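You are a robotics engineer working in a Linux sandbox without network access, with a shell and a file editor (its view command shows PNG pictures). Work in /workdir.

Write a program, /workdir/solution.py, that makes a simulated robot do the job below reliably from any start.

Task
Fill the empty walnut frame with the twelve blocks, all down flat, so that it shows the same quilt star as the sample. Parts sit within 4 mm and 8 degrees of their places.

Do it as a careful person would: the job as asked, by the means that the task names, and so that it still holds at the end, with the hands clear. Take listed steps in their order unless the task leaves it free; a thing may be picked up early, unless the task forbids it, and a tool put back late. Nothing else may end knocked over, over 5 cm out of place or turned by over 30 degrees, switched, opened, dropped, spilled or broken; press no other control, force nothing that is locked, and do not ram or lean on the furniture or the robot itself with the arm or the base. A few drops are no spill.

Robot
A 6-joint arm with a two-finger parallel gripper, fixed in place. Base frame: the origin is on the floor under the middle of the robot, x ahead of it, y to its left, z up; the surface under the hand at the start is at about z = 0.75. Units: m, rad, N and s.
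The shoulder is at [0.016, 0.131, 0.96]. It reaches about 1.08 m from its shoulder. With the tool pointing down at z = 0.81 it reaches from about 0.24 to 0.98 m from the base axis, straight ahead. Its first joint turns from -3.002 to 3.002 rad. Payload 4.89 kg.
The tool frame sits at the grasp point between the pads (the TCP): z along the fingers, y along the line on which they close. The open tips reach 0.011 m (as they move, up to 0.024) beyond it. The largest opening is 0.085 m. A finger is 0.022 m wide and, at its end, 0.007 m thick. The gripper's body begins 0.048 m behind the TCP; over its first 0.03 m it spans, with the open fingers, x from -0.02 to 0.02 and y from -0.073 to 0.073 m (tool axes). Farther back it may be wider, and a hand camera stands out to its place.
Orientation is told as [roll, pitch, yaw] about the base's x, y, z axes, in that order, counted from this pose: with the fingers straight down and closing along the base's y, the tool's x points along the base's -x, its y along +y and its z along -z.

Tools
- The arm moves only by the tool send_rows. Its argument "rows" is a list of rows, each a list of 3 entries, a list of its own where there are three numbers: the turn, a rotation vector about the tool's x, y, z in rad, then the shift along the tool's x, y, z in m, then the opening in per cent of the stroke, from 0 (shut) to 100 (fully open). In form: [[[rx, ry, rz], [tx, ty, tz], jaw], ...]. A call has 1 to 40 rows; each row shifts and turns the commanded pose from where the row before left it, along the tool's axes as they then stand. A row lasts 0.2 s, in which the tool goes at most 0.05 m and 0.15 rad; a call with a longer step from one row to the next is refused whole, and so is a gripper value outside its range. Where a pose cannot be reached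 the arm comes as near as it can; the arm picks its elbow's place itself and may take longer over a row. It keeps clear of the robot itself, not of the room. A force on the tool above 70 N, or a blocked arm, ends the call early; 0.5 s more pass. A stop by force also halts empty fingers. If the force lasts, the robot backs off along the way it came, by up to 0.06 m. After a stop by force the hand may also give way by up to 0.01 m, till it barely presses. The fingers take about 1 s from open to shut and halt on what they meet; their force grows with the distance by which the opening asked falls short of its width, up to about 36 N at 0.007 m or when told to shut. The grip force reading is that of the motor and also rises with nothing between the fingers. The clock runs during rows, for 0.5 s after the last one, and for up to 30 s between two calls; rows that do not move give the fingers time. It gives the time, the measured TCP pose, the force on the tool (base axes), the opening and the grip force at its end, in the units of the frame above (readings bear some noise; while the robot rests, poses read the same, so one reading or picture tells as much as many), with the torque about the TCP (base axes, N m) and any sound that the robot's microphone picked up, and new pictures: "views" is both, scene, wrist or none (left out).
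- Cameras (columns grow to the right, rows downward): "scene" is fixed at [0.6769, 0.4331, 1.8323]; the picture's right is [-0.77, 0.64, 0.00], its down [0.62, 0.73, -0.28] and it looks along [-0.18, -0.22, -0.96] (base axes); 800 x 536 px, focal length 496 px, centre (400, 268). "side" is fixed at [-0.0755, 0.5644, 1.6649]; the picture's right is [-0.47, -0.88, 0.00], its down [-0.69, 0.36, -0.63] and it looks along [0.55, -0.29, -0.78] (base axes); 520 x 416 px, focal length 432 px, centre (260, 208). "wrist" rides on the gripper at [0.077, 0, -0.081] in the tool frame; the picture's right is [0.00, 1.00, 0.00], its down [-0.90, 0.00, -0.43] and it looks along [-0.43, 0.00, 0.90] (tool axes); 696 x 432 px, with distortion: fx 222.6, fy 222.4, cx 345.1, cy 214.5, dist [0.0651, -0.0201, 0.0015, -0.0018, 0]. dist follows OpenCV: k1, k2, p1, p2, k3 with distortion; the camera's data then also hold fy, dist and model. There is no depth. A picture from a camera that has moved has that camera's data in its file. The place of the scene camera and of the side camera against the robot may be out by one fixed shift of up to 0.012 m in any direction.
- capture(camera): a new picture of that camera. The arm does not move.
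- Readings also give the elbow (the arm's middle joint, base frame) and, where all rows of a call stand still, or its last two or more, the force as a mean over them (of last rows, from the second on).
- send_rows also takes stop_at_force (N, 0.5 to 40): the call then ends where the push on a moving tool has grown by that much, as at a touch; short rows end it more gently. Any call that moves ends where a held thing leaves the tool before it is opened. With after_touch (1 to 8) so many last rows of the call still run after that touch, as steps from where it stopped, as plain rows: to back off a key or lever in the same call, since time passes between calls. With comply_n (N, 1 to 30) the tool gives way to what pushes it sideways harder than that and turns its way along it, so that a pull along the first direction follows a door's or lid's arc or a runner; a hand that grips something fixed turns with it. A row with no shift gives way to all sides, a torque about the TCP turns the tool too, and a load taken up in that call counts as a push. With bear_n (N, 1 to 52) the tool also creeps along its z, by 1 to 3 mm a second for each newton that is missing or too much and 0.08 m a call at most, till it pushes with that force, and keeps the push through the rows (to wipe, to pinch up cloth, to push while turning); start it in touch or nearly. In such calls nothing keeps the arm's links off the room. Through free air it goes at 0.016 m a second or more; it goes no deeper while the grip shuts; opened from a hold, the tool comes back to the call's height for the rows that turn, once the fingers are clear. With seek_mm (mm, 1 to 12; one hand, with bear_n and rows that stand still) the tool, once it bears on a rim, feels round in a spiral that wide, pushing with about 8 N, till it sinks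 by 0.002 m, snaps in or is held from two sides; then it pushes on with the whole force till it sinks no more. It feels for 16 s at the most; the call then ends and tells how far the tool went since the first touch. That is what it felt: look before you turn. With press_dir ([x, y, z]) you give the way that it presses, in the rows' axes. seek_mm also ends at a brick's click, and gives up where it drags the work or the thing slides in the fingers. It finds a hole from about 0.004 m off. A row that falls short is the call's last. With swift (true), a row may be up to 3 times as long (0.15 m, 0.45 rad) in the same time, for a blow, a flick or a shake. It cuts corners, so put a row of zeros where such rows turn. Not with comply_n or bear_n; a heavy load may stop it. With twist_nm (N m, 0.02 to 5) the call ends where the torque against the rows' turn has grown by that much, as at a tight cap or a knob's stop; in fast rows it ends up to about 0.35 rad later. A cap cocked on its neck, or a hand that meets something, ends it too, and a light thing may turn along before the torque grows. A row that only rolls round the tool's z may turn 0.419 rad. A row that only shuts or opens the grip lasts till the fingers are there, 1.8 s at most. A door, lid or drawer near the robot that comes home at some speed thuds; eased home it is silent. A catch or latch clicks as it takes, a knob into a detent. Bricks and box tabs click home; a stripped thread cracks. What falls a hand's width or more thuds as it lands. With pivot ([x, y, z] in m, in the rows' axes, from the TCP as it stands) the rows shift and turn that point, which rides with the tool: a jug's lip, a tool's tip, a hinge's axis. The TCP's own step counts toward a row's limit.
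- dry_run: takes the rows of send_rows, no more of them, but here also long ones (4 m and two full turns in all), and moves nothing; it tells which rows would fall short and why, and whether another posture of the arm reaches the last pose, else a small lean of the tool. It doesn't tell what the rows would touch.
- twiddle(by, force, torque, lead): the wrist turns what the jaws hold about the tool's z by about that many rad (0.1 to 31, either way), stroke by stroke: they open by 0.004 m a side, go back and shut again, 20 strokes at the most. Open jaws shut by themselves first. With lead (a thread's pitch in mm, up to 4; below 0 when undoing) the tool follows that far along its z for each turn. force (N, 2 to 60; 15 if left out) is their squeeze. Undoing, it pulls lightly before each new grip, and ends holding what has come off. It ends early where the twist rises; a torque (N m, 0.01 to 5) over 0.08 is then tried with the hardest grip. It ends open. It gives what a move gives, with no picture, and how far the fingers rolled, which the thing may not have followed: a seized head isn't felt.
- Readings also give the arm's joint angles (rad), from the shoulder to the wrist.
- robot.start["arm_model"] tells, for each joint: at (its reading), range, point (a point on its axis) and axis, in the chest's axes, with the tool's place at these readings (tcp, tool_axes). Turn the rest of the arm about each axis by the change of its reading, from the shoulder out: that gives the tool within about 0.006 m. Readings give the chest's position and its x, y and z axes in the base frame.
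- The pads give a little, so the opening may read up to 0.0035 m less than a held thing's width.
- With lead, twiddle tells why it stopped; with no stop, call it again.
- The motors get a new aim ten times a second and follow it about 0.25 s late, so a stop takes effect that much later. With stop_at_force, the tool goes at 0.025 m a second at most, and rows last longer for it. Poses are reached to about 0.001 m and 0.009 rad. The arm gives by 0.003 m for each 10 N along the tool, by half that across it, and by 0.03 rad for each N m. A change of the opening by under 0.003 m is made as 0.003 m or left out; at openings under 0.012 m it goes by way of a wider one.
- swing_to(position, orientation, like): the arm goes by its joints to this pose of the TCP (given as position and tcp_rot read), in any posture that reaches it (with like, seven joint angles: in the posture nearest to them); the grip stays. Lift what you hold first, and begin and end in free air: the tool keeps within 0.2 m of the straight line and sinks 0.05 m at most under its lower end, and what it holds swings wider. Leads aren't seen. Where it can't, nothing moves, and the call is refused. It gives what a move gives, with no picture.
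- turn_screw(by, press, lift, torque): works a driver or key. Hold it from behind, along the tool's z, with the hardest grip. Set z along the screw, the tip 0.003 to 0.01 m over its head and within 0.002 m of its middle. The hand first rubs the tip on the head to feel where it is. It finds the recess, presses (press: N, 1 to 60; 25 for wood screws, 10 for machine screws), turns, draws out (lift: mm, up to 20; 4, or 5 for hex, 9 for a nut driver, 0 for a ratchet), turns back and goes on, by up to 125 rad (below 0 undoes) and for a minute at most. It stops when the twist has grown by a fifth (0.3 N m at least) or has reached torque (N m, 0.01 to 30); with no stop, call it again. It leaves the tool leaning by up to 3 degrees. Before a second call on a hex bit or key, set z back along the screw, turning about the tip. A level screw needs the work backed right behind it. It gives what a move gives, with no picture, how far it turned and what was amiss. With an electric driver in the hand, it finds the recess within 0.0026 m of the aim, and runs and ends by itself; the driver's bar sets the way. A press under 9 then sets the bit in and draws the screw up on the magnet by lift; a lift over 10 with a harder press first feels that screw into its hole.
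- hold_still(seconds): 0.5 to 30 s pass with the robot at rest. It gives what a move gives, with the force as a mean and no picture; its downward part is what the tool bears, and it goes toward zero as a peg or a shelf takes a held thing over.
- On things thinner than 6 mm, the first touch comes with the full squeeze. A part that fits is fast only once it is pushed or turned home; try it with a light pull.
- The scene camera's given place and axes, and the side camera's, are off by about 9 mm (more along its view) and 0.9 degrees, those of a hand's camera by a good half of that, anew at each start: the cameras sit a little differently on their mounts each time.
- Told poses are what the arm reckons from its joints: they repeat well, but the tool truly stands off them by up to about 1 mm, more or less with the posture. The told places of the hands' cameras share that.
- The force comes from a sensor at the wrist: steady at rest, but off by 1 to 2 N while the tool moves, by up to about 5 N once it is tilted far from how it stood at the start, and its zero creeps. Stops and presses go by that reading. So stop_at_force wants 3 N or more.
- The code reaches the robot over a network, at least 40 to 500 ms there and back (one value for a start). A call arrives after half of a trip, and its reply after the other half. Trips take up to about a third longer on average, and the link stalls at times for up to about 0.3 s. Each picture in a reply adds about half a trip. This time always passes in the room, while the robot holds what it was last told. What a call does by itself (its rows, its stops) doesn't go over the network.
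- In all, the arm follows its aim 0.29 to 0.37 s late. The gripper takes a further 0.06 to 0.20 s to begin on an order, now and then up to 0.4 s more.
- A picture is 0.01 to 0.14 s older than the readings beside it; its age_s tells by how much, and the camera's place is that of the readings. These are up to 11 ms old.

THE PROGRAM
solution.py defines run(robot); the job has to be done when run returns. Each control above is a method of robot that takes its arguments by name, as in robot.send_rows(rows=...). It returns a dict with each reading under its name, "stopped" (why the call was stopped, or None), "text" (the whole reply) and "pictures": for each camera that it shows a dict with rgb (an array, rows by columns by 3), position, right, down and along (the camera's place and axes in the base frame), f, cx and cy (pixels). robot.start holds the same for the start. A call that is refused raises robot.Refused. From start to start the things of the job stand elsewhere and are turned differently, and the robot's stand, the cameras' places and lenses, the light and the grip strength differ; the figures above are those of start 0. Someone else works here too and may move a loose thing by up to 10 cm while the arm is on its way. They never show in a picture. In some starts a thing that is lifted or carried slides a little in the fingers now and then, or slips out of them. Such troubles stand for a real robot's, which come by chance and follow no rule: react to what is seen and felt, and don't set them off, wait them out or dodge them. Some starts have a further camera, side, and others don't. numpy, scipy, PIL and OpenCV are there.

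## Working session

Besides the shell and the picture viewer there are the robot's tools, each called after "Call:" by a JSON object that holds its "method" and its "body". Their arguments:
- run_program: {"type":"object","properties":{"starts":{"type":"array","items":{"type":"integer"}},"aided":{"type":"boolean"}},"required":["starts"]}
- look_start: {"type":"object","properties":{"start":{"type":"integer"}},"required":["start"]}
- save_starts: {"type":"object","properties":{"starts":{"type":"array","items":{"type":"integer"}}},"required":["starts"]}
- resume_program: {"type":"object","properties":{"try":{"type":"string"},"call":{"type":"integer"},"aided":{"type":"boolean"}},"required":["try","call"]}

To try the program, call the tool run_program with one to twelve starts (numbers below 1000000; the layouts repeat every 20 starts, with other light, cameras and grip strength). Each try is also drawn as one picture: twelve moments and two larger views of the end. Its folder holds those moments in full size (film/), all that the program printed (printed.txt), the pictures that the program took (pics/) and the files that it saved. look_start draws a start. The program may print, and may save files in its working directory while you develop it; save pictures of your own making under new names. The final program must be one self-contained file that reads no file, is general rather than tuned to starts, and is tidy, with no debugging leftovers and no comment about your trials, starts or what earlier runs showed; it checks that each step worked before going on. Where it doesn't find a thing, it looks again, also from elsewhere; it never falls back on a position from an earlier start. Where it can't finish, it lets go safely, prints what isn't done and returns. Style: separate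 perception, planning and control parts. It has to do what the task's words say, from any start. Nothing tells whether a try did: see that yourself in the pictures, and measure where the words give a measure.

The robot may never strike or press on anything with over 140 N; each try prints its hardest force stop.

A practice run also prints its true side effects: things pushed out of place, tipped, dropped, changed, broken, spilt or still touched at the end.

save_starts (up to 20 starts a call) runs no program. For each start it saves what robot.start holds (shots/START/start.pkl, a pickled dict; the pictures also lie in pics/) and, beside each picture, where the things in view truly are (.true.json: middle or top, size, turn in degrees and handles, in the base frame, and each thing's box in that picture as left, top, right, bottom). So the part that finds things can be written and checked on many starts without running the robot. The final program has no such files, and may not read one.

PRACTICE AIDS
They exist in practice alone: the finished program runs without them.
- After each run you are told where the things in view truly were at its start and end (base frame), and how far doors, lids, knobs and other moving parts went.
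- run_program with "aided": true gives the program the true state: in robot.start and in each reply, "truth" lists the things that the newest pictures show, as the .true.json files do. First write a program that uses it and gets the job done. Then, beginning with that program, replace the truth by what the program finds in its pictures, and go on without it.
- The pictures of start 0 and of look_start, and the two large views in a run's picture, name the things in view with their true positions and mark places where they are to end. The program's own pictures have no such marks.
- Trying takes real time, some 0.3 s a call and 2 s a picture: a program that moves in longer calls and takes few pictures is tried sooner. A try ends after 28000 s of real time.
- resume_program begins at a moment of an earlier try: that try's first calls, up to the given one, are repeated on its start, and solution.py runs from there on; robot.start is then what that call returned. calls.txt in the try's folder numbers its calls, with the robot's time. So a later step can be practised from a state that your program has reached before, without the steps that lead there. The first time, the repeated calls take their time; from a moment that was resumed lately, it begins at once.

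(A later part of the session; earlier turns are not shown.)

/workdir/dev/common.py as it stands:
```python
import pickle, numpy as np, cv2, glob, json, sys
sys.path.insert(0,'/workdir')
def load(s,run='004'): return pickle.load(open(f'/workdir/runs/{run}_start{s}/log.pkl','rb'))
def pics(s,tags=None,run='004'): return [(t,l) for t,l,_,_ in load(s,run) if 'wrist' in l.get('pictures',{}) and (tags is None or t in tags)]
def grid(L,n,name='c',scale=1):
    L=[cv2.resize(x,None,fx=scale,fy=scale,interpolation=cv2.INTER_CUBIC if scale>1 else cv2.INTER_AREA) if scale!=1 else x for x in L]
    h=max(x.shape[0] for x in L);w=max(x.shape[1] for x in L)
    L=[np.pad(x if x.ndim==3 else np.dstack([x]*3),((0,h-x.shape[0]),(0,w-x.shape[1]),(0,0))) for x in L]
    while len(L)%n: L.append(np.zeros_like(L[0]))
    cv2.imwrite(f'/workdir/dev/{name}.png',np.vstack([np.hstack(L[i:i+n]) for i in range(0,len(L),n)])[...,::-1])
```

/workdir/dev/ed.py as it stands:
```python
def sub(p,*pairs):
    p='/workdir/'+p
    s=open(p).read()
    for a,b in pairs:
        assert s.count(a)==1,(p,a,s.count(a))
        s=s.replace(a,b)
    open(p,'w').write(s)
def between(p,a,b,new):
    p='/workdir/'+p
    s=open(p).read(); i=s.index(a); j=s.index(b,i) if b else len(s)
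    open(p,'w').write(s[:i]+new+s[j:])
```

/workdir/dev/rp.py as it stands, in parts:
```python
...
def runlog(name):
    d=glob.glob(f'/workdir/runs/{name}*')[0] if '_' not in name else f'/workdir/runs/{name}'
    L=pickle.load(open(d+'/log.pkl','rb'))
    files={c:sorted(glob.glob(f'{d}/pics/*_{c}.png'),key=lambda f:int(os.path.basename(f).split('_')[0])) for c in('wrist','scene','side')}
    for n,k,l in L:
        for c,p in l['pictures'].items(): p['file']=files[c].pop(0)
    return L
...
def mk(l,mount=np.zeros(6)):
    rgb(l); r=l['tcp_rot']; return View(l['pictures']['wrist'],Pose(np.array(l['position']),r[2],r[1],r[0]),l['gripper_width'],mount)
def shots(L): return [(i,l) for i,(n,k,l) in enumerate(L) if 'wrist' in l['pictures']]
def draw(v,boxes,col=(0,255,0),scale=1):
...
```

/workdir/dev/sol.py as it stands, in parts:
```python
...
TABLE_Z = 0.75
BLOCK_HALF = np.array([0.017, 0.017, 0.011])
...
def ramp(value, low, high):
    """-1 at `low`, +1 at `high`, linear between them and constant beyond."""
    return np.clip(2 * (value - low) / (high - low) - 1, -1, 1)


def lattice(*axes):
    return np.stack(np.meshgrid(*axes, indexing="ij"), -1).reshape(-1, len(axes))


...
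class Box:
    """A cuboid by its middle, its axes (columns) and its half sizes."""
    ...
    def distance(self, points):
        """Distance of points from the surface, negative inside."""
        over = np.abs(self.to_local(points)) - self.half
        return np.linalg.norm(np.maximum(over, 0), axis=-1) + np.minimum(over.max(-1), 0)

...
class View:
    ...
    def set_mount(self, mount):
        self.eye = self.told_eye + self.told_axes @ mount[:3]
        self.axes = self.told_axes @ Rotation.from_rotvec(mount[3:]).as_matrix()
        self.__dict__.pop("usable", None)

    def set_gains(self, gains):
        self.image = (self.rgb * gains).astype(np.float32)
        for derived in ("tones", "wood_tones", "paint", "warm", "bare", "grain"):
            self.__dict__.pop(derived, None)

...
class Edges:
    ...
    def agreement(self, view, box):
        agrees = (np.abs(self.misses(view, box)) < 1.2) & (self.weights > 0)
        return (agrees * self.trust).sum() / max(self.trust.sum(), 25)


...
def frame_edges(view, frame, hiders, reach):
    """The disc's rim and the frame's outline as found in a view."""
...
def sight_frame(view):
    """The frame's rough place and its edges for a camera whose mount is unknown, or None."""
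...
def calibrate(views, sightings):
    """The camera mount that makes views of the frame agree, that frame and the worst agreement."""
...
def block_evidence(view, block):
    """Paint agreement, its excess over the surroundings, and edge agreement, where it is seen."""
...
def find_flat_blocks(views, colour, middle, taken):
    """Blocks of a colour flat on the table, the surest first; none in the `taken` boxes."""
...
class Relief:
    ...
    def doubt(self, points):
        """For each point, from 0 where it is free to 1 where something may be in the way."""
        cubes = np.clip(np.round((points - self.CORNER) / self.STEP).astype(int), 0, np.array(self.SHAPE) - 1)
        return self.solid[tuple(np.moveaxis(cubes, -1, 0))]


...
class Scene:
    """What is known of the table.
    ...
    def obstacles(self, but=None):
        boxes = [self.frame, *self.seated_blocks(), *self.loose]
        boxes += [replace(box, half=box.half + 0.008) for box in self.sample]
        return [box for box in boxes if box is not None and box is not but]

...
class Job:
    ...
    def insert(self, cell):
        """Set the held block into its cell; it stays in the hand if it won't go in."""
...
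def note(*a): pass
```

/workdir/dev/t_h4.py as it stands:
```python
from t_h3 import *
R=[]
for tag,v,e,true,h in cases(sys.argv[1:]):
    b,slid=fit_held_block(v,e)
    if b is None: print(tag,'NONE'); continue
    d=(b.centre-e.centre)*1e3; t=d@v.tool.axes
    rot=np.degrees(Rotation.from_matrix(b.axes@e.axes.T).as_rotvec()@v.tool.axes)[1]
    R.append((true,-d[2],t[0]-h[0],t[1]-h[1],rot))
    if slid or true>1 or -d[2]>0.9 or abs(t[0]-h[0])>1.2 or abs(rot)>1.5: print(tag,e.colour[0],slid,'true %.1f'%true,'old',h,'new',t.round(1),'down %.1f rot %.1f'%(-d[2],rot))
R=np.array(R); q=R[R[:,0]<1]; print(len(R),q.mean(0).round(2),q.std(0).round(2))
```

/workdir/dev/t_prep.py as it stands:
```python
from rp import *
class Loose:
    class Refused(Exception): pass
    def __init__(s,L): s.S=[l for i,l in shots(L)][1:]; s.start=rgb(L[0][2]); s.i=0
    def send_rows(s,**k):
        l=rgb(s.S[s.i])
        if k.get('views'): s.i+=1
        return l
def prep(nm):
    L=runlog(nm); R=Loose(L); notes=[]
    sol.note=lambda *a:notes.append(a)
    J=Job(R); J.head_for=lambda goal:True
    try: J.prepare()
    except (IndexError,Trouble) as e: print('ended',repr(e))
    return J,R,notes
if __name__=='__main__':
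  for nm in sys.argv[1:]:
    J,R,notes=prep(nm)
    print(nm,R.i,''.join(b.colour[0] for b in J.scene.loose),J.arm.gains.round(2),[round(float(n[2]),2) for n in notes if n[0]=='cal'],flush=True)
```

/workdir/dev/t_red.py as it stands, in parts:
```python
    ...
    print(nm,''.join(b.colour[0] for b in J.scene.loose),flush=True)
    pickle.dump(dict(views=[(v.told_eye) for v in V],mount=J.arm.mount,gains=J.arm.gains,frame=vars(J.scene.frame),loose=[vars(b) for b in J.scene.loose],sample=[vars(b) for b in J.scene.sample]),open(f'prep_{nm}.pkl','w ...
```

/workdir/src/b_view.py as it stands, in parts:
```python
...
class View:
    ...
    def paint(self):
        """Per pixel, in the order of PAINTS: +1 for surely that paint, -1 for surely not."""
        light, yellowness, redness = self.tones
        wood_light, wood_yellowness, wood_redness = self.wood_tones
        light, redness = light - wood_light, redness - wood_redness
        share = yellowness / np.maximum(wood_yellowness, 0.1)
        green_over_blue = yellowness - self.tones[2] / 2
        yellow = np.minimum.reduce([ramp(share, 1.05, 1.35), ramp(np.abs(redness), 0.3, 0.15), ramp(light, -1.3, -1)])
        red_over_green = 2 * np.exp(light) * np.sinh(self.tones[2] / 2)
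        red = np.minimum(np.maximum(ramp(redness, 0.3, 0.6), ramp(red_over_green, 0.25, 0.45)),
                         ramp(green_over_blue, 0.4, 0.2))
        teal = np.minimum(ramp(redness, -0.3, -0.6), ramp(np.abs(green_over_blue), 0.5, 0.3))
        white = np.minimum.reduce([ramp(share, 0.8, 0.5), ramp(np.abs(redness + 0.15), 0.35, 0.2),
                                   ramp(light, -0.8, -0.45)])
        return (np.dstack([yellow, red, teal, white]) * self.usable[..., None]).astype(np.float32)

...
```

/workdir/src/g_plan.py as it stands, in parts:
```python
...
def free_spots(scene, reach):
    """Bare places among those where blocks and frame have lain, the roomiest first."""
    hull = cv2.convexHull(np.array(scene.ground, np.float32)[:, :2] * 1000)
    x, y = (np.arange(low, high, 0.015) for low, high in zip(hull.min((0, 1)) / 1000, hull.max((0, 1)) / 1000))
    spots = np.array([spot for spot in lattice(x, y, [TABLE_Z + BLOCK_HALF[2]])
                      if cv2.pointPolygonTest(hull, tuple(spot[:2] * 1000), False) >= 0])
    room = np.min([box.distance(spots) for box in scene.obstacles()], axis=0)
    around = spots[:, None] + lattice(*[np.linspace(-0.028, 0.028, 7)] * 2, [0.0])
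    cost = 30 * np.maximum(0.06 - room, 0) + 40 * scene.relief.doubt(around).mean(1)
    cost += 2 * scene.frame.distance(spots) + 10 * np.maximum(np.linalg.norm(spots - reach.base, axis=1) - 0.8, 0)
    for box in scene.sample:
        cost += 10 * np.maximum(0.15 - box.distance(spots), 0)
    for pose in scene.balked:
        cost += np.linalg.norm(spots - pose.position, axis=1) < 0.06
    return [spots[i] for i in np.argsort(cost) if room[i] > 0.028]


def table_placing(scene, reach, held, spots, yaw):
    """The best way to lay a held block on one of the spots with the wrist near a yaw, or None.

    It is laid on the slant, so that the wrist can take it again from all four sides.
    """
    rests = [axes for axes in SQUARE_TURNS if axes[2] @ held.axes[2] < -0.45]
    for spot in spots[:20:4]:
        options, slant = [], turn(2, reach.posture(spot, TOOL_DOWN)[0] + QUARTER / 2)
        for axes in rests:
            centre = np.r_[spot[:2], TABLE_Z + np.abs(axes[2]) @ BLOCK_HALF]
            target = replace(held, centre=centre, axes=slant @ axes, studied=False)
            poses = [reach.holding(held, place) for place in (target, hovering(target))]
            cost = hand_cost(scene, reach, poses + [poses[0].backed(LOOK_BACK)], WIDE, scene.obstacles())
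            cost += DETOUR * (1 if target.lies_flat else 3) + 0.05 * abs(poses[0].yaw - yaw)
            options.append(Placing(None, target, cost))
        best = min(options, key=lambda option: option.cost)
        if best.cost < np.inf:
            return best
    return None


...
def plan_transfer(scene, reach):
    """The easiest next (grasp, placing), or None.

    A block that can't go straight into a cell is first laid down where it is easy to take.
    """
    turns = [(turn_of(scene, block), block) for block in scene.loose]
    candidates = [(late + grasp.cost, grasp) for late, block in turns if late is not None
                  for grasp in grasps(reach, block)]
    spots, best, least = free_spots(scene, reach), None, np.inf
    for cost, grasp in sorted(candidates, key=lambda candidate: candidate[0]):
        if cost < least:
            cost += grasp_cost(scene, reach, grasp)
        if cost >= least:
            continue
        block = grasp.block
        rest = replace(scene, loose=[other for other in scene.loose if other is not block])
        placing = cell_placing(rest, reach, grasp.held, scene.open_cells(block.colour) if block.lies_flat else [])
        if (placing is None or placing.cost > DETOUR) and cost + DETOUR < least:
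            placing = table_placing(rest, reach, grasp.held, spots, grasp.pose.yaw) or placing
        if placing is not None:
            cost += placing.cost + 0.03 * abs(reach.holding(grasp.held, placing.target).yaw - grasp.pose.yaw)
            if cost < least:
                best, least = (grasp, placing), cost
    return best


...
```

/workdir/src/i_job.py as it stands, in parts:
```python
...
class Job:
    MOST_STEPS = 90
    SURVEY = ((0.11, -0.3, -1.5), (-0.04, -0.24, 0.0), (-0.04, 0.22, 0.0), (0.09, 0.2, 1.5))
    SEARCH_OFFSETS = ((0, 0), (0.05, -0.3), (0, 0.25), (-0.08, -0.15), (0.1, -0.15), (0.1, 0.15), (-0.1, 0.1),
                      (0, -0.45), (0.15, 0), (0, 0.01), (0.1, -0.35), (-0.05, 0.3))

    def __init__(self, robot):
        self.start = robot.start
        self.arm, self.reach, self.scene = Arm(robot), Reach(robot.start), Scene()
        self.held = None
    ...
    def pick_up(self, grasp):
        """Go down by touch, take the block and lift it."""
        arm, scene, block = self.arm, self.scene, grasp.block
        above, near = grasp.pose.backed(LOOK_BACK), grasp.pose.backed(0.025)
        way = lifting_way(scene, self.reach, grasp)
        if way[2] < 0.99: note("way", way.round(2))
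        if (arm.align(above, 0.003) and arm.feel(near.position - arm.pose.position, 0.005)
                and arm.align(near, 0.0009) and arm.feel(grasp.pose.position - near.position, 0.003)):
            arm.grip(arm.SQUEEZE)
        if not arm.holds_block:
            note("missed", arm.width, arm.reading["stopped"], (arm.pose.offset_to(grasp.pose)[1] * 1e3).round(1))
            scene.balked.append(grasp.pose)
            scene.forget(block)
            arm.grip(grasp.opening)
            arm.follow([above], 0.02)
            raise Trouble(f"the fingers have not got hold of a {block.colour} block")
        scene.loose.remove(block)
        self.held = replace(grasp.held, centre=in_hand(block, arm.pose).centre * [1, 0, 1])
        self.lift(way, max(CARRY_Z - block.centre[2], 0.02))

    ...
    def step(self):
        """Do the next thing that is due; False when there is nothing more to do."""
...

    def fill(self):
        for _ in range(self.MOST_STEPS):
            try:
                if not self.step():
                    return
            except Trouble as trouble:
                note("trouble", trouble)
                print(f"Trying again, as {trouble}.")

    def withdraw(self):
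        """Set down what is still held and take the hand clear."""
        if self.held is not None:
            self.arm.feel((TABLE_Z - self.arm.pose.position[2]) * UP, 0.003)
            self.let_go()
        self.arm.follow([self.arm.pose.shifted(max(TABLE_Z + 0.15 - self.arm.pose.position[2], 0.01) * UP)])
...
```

```bash
cd /workdir && (cd dev; python3 t_h4.py 011 012 > held_old.txt; tail -1 held_old.txt; wc -l held_old.txt); python3 - <<'E'
import sys; sys.path.insert(0,'dev')
from ed import *
sub('src/b_view.py',('''        red = np.minimum(np.maximum(ramp(redness, 0.3, 0.6), ramp(red_over_green, 0.25, 0.45)),
                         ramp(green_over_blue, 0.4, 0.2))''','''        red = np.minimum(np.maximum(ramp(redness, 0.2, 0.5), ramp(red_over_green, 0.25, 0.45)),
                         ramp(green_over_blue + 0.25 * np.clip(light, -1.3, 0), 0.4, 0.2))'''))
E
cd dev; python3 t_red2.py; (python3 t_free.py 009 > free_new.txt & python3 t_h4.py 011 012 > held_new.txt; wait); paste -d'\n' <(grep red free_old.txt) <(grep red free_new.txt); grep '<<<' free_new.txt; diff held_old.txt held_new.txt
```

```text
161 [ 0.08  0.01  0.07  0.   -0.18] [0.19 0.08 0.09 0.14 0.22]
7 held_old.txt
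010_start41 {'red': 0.8999999761581421, 'walnut': -0.9900000095367432, 'wood': -1.0}
010_start49 {'red': 0.8700000047683716, 'walnut': -1.0, 'wood': -1.0}
011_start40 {'red': 0.9300000071525574, 'walnut': -1.0, 'wood': -1.0}
011_start45 {'red': 0.9399999976158142, 'walnut': -1.0, 'wood': -1.0}
012_start53 {'red': 0.9300000071525574, 'walnut': -1.0, 'wood': -1.0}
013_start62 {'red': 0.8299999833106995, 'walnut': -1.0, 'wood': -1.0}
013_start64 {'red': 0.7599999904632568, 'walnut': -1.0, 'wood': -1.0}
013_start66 {'red': 0.8999999761581421, 'walnut': -1.0, 'wood': -1.0}
013_start67 {'red': 0.9399999976158142, 'walnut': -0.9900000095367432, 'wood': -1.0}
013_start68 {'red': 0.9599999785423279, 'walnut': -0.9900000095367432, 'wood': -1.0}
9/5:230 3 red off 2.0 [-1.1  1.3  0.3] [-0.6   0.41  0.69] 1.34 0.18 [0.88 2.16 0.62] 3.5 

9/5:283 3 red off 68.0 [-0.9  0.2  0. ] [-0.03 -0.01  1.  ] 1.2 1.2 [0.8  1.91 0.6 ] 3.5 
Traceback (most recent call last):
  File "/workdir/dev/t_free.py", line 21, in <module>
    for nm,V,colour,place,others,sample,t in cases(sys.argv[1:]):
                                             ~~~~~^^^^^^^^^^^^^^
  File "/workdir/dev/t_free.py", line 10, in cases
    others=[Block(**b) for b in others]; sample=[Box(**b) for b in sample]
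            ^^^^^
NameError: name 'Block' is not defined
```

```bash
cd /workdir/dev && cat build.sh stage.sh; sed -i 's#> */workdir/dev/sol.py#> /tmp/sol.$$ \&\& mv /tmp/sol.$$ /workdir/dev/sol.py#' build.sh; cat build.sh;  python3 t_free.py 009 > free_new.txt; paste -d'\n' <(grep red free_old.txt) <(grep red free_new.txt); grep '<<<' free_new.txt
```

```text
cd /workdir; cat src/[a-z]_*.py > dev/sol.py; echo 'def note(*a): pass' >> dev/sol.py
cd /workdir; sh dev/build.sh; cat src/[a-z]_*.py dev/z_dev.py > solution.py
cd /workdir; cat src/[a-z]_*.py > dev/sol.py; echo 'def note(*a): pass' >> dev/sol.py
9/5:230 3 red off 2.0 [-1.1  1.3  0.3] [-0.6   0.41  0.69] 1.34 0.18 [0.88 2.16 0.62] 3.5 
9/5:230 3 red off 2.0 [-0.8  1.   0.2] [-0.61  0.41  0.68] 1.41 0.07 [0.95 2.22 0.62] 3.6 
9/5:283 3 red off 68.0 [-0.9  0.2  0. ] [-0.03 -0.01  1.  ] 1.2 1.2 [0.8  1.91 0.6 ] 3.5 
9/5:283 3 red off 68.0 [-0.7  0.3  0. ] [-0.04  0.03 -1.  ] 1.26 1.26 [0.85 2.01 0.61] 3.5 
9/18:214 3 yellow off 105.0 None [-0.04  0.01  1.  ] 0.71 0.7 [0.46 0.87 0.32] 3.7 <<<
9/23:167 3 yellow off 93.0 None [ 0.    0.05 -1.  ] 0.53 0.53 [0.24 0.69 0.32] 3.8 <<<
```

```bash
cd /workdir/dev && cat > build.sh <<'E'
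cd /workdir; T=/tmp/sol.$$; cat src/[a-z]_*.py > $T; echo 'def note(*a): pass' >> $T; mv $T dev/sol.py
E
cat > t_c5.py <<'E'
from rp import *
np.set_printoptions(suppress=True,linewidth=200)
out=[]
for nm in sys.argv[1:]:
    L=runlog(nm); V=[mk(l) for i,l in shots(L)[1:6]]
    S=[sight_frame(v) for v in V]
    for v,s in zip(V,S):
        if s: print(nm,(s[0].centre*1e3).round(1),np.degrees(s[0].yaw).round(1),(s[2]*1e3).round(1),len(s[1].points)); v.set_mount(s[2]); print('   ',s[1].agreement(v,s[0]))
        else: print(None)
        out.append(draw(v,[s[0]] if s else []))
    VV=[v for v,s in zip(V,S) if s]; m,f,a=calibrate(VV,[s for s in S if s]); print((m*1e3).round(1),f.centre,a,[round(frame_edges(v,f,(),2).agreement(v,f),2) for v in VV])
    out.append(np.zeros_like(out[0]))
grid(out,3,scale=.8)
E
python3 t_c5.py 011_start51 013_start66; python3 t_miss.py 013_start67 010_start41 013_start64; cp c.png c2.png; python3 t_c5.py 011_start51 013_start66 >/dev/null
```

```text
011_start51 [627.2 356.4 760. ] 6.6 [ 0.   1.6 -3.4  2.7 -2.1 -1. ] 144
    1.0
011_start51 [627.5 359.7 760. ] 6.5 [-0.   1.4 -2.9 -3.2  0.   0. ] 134
    0.9552238805970149
011_start51 [605.7 334.9 760. ] 6.7 [ -0.    0.9  -1.8  -3.3 -11.8  -5.5] 114
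    0.9473684210526315
011_start51 [607.1 336.3 760. ] 6.5 [ 0.   1.5 -3.1 -5.  -6.4 -3.1] 120
    0.8666666666666667
011_start51 [600.6 334.4 760. ] 6.4 [  0.    1.3  -2.7  -5.4 -11.7  -5.6] 135
    0.9481481481481482
[ 1.6 -1.7 -4.  -6.4 -4.1 -7.5] [0.60353931 0.3376306  0.76      ] 0.020833333333333332 [np.float64(0.02), np.float64(0.04), np.float64(0.96), np.float64(0.83), np.float64(0.95)]
013_start66 [592.4 370.4 760. ] -0.2 [ 0.  -0.4  0.9  0.4  4.4  2.1] 144
    0.8819444444444444
013_start66 [603.2 366.7 760. ] -0.0 [-0.  -0.3  0.7 -3.3  8.7  4.1] 135
    0.9185185185185185
013_start66 [594.5 370.6 760. ] -0.1 [-0.  -0.5  1.  -5.2  2.2  1.1] 113
    0.9823008849557522
013_start66 [594.3 372.3 760. ] -0.2 [-0.  -0.7  1.5 -5.7 11.7  5.5] 113
    1.0
013_start66 [596.7 381.3 760. ] 0.0 [ 0.  -0.1  0.3 -2.1 -2.  -0.9] 119
    0.8739495798319328
[ 2.5  5.6  3.7 -7.1  7.5  4.2] [0.60143222 0.37416986 0.76      ] 0.7391304347826086 [np.float64(0.88), np.float64(0.92), np.float64(1.0), np.float64(1.0), np.float64(0.74)]
013_start67 yellow [0.932 0.683 0.761] 2.07 0.4 [[-0.46, 0.69, 2.19], [-0.38, 0.49, 0.16], [-0.62, 0.24, 0.05]]
010_start41 yellow [0.557 0.427 0.761] 2.45 0.6 [[0.48, 1.17, 0.53], [0.99, 1.78, 0.57], [0.47, 1.25, 0.48]]
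```

View /workdir/dev/c.png

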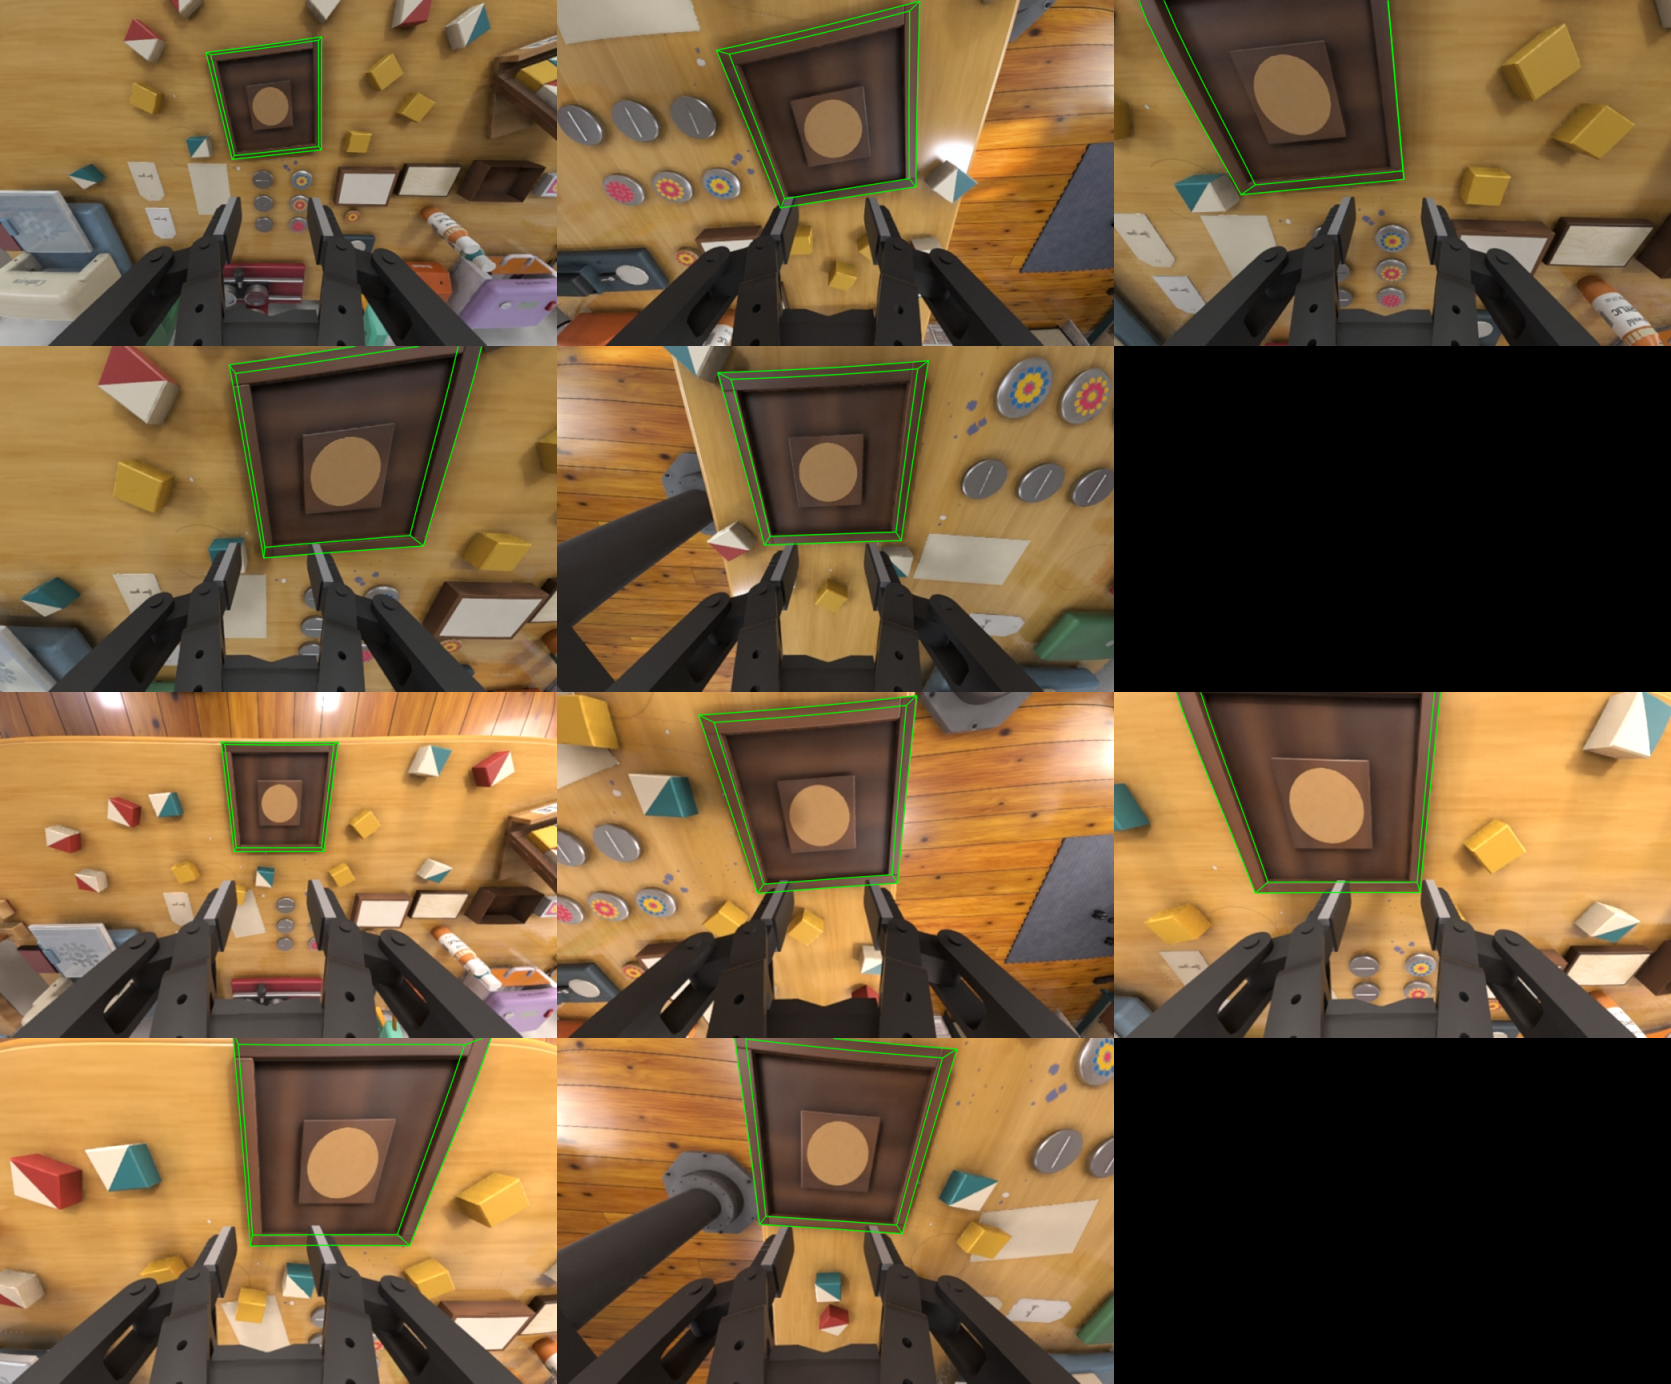

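```bash
cd /workdir/dev && cat > t_y.py <<'E'
from rp import *
np.set_printoptions(suppress=True,linewidth=200)
nm=sys.argv[1]; P=pickle.load(open(f'prep_{nm}.pkl','rb')); L=runlog(nm); V=[mk(l,P['mount']) for i,l in shots(L)[1:12]]
for v in V: v.set_gains(P['gains'])
fr=Box(**P['frame']); sc=Scene(frame=fr,sample=[Box(**b) for b in P['sample']])
f=sol.is_sure
def hook(views,b):
    r=f(views,b); e=np.array([block_evidence(v,b) for v in views]); m=e.mean(0)
    if m[1]+2*m[2]>1.1: print(b.centre.round(3),r,round(m[1]+2*m[2],2),[V.index(v) for v in views],e.round(2).tolist(),round(min(o.distance(b.centre) for o in sc.obstacles()),3))
    return r
sol.is_sure=hook
B=find_flat_blocks(V,'yellow',fr.centre,sc.obstacles()); print([b.centre.round(3) for b in B])
grid([draw(v,B+sc.sample) for v in V[:9]],3,scale=.8)
E
python3 t_y.py 013_start67; cp c.png c2.png; python3 t_y.py 010_start41; grep -m3 "free yellow" ../runs/013_start67/notes.txt;  grep -m3 "free yellow" ../runs/010_start41/notes.txt; grep prepared ../runs/013_start67/notes.txt ../runs/010_start41/notes.txt;  grep "plan yellow" ../runs/013_start67/notes.txt ../runs/010_start41/notes.txt
```

```text
[0.645 0.126 0.761] True 2.55 [6, 5, 0] [[0.89, 1.48, 0.59], [0.65, 1.23, 0.5], [0.94, 1.76, 0.51]] 0.145
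[0.717 0.19  0.761] True 2.37 [3, 2, 4] [[0.86, 1.76, 0.48], [0.89, 1.46, 0.5], [0.96, 1.16, 0.38]] 0.081
[0.619 0.525 0.761] True 1.98 [7, 0, 8] [[0.78, 1.07, 0.59], [0.46, 1.25, 0.43], [-0.46, 0.41, 0.58]] 0.096
[0.584 0.427 0.761] False 1.42 [4, 1, 7] [[-0.01, 0.35, 0.38], [-0.18, 0.01, 0.49], [0.86, 1.26, 0.44]] 0.069
[0.584 0.427 0.761] False 1.52 [4, 1, 0] [[0.03, 0.42, 0.4], [-0.18, -0.01, 0.49], [0.48, 1.44, 0.46]] 0.069
[0.583 0.427 0.761] False 1.6 [1, 7, 8] [[-0.18, -0.04, 0.54], [0.83, 1.31, 0.47], [0.17, 0.62, 0.44]] 0.069
[0.932 0.683 0.761] False 2.07 [2, 8, 10] [[-0.46, 0.69, 2.19], [-0.38, 0.49, 0.16], [-0.62, 0.24, 0.05]] 0.141
[array([0.645, 0.126, 0.761]), array([0.717, 0.19 , 0.761]), array([0.619, 0.525, 0.761])]
[0.552 0.001 0.761] True 2.72 [6, 5, 0] [[0.93, 1.65, 0.63], [0.83, 1.54, 0.51], [0.82, 1.69, 0.49]] 0.207
[0.556 0.427 0.761] True 2.22 [7, 0, 8] [[0.94, 1.57, 0.59], [0.4, 1.13, 0.57], [-0.04, 0.68, 0.49]] 0.055
[0.656 0.542 0.761] True 2.34 [2, 1, 8] [[0.94, 1.69, 0.57], [1.0, 0.94, 0.47], [0.71, 1.49, 0.41]] 0.144
[0.511 0.359 0.761] False 1.45 [4, 1, 0] [[0.05, 0.79, 0.35], [-0.23, 0.68, 0.39], [-0.12, 0.67, 0.36]] 0.038
[0.511 0.359 0.761] False 1.45 [4, 1, 0] [[0.05, 0.81, 0.34], [-0.23, 0.68, 0.39], [-0.11, 0.68, 0.36]] 0.038
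[ 0.449 -0.056  0.761] False 1.35 [6, 5] [[0.6, 0.9, 0.25], [0.93, 0.7, 0.3]] 0.285
[0.503 0.362 0.761] False 1.4 [4, 1, 0] [[-0.05, 0.36, 0.48], [-0.27, 0.22, 0.48], [0.05, 0.84, 0.44]] 0.046
[0.557 0.427 0.761] True 2.45 [2, 3, 0] [[0.48, 1.17, 0.53], [0.99, 1.78, 0.57], [0.47, 1.25, 0.48]] 0.054
[0.656 0.542 0.761] True 2.34 [2, 1, 8] [[0.94, 1.69, 0.57], [1.0, 0.93, 0.47], [0.71, 1.49, 0.42]] 0.144
[0.66  0.543 0.761] True 1.91 [2, 8, 7] [[0.77, 1.33, 0.29], [0.63, 1.31, 0.29], [0.73, 1.21, 0.37]] 0.145
[0.556 0.428 0.761] True 2.33 [1, 7, 0] [[0.38, 0.77, 0.78], [0.92, 1.52, 0.54], [0.37, 1.07, 0.5]] 0.056
[0.561 0.418 0.761] False 1.38 [1, 0, 7] [[0.01, 0.58, 0.43], [0.25, 0.88, 0.31], [0.54, 0.91, 0.14]] 0.046
[0.529 0.18  0.761] False 1.26 [3, 2, 0] [[0.0, 1.57, 0.0], [0.0, 1.63, 0.0], [-0.99, 0.01, 0.29]] 0.038
[0.556 0.427 0.761] True 2.23 [7, 0, 8] [[0.93, 1.56, 0.59], [0.4, 1.15, 0.57], [-0.05, 0.67, 0.5]] 0.055
[ 0.876 -0.268  0.761] False 1.11 [5, 6, 0] [[0.0, 1.67, 0.0], [0.0, 1.67, 0.04], [-1.0, -0.0, -0.04]] 0.508
[array([0.552, 0.001, 0.761]), array([0.557, 0.427, 0.761]), array([0.656, 0.542, 0.761])]
[135] free yellow [ 0.888 -0.022  0.776] [0.44 0.6  0.66] -0.11 -0.25 [-0.84  0.02  0.28]
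[144] free yellow [0.487 0.166 0.774] [-0.17 -0.3  -0.94] 0.55 0.43 [0.61 0.53 0.13]
[153] free yellow [0.594 0.155 0.821] [-0.48  0.61 -0.63] -0.06 -0.31 [-0.31  0.53  0.06]
[159] free yellow [0.585 0.19  0.797] [ 0.18 -0.59  0.79] -0.17 -0.16 [-0.57  0.29  0.06]
[168] free yellow [0.501 0.363 0.762] [-0.02  0.02 -1.  ] 1.35 1.34 [0.92 1.51 0.57]
../runs/013_start67/notes.txt:[24] prepared ['y', 'y', 'y', 'r', 'r', 'r', 'r', 't', 't', 't', 't'] [ 0.0013 -0.0002 -0.0025 -0.0021  0.0087 -0.0037]
../runs/010_start41/notes.txt:[24] prepared ['y', 'y', 'y', 'r', 'r', 'r', 'r', 't', 't', 't', 't'] [-0.0002  0.0003  0.0057 -0.0036  0.0006  0.0024]
../runs/013_start67/notes.txt:[24] plan yellow [0.717 0.19  0.761] (-1.5, -1.5) [-2.05  0.    0.05  0.11]
../runs/013_start67/notes.txt:[42] plan yellow [0.619 0.525 0.761] (-1.5, 1.5) [1.36 0.   0.05 0.11]
../runs/013_start67/notes.txt:[61] plan yellow [0.645 0.126 0.761] (1.5, -1.5) [-1.65  0.    0.05  0.11]
../runs/013_start67/notes.txt:[135] plan yellow [0.552 0.101 0.761] (1.5, 1.5) [1.58 0.   0.05 0.11]
../runs/013_start67/notes.txt:[144] plan yellow [0.582 0.426 0.761] (1.5, 1.5) [1.23 0.   0.05 0.11]
../runs/010_start41/notes.txt:[24] plan yellow [0.557 0.427 0.761] (-1.5, -1.5) [-1.04  0.    0.05  0.11]
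../runs/010_start41/notes.txt:[44] plan yellow [0.552 0.001 0.761] (-1.5, 1.5) [1.66 0.   0.05 0.11]
../runs/010_start41/notes.txt:[63] plan yellow [0.656 0.542 0.761] (1.5, -1.5) [-0.04  0.    0.05  0.11]
../runs/010_start41/notes.txt:[159] plan yellow [0.449 0.325 0.761] (1.5, 1.5) [-0.03  0.    0.05  0.11]
../runs/010_start41/notes.txt:[168] plan yellow [0.502 0.363 0.761] (1.5, 1.5) [-0.36  0.    0.05  0.11]
```

View /workdir/dev/c2.png

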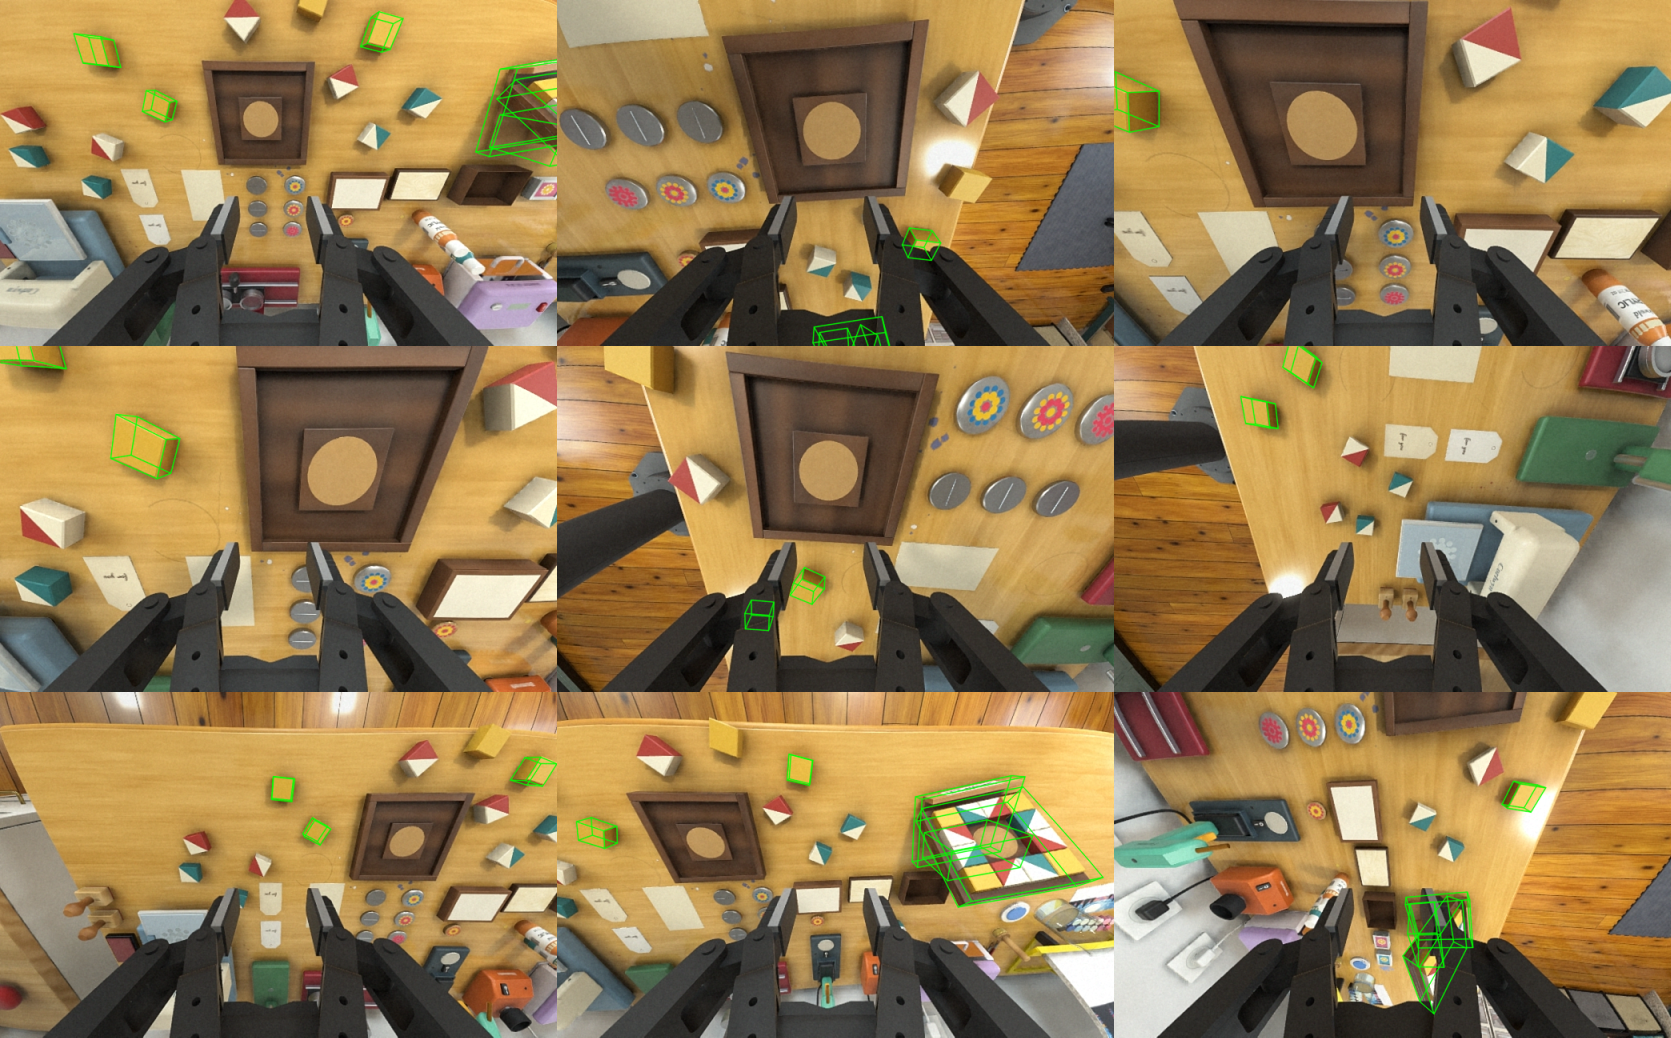

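```bash
cd /workdir && python3 - <<'E'
import sys; sys.path.insert(0,'dev')
from ed import *
sub('src/g_plan.py',('''    spots = np.array([spot for spot in lattice(x, y, [TABLE_Z + BLOCK_HALF[2]])
                      if cv2.pointPolygonTest(hull, tuple(spot[:2] * 1000), False) >= 0])
''','''    spots = lattice(x, y, [TABLE_Z + BLOCK_HALF[2]])
    inset = np.array([cv2.pointPolygonTest(hull, tuple(spot[:2] * 1000), True) for spot in spots]) / 1000
'''),
('''    cost = 30 * np.maximum(0.06 - room, 0) + 40 * scene.relief.doubt(around).mean(1)
''','''    cost = 30 * np.maximum(0.06 - room, 0) + 25 * np.maximum(0.02 - inset, 0) + 40 * scene.relief.doubt(around).mean(1)
'''),
('if room[i] > 0.028]','if room[i] > 0.028 and inset[i] >= 0][::4]'),
('for spot in spots[:20:4]:','for spot in spots:'),
('spots, best, least = free_spots(scene, reach), None, np.inf','spots, best, least = free_spots(scene, reach)[:5], None, np.inf'),
('"""Bare places among those where blocks and frame have lain, the roomiest first."""','"""Some bare places among those where blocks and frame have lain, the roomiest first."""'))
sub('src/i_job.py',('MOST_STEPS = 90','MOST_STEPS, MOST_SETBACKS = 90, 6'),
('''        scene.loose.remove(block)
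        self.held =''','''        scene.loose.remove(block)
        scene.ground += [block.centre] * bool(block.lies_flat)
        self.held ='''),
('''    def fill(self):
        for _ in range(self.MOST_STEPS):
            try:
                if not self.step():
                    return
            except Trouble as trouble:
                note("trouble", trouble)
''','''    def fill(self):
        """Take step after step, and give up only after several setbacks in a row."""
        setbacks = 0
        for _ in range(self.MOST_STEPS):
            try:
                if not self.step():
                    return
                setbacks = 0
            except Trouble as trouble:
                note("trouble", trouble)
                setbacks += 1
                if setbacks > self.MOST_SETBACKS:
                    raise
'''))
sub('src/i_job.py',('''        scene.ground += [block.centre] * bool(block.lies_flat)
''','''        if block.lies_flat:
            scene.ground.append(block.centre)
'''))
E
sh dev/stage.sh
```

```text
(no output)
```

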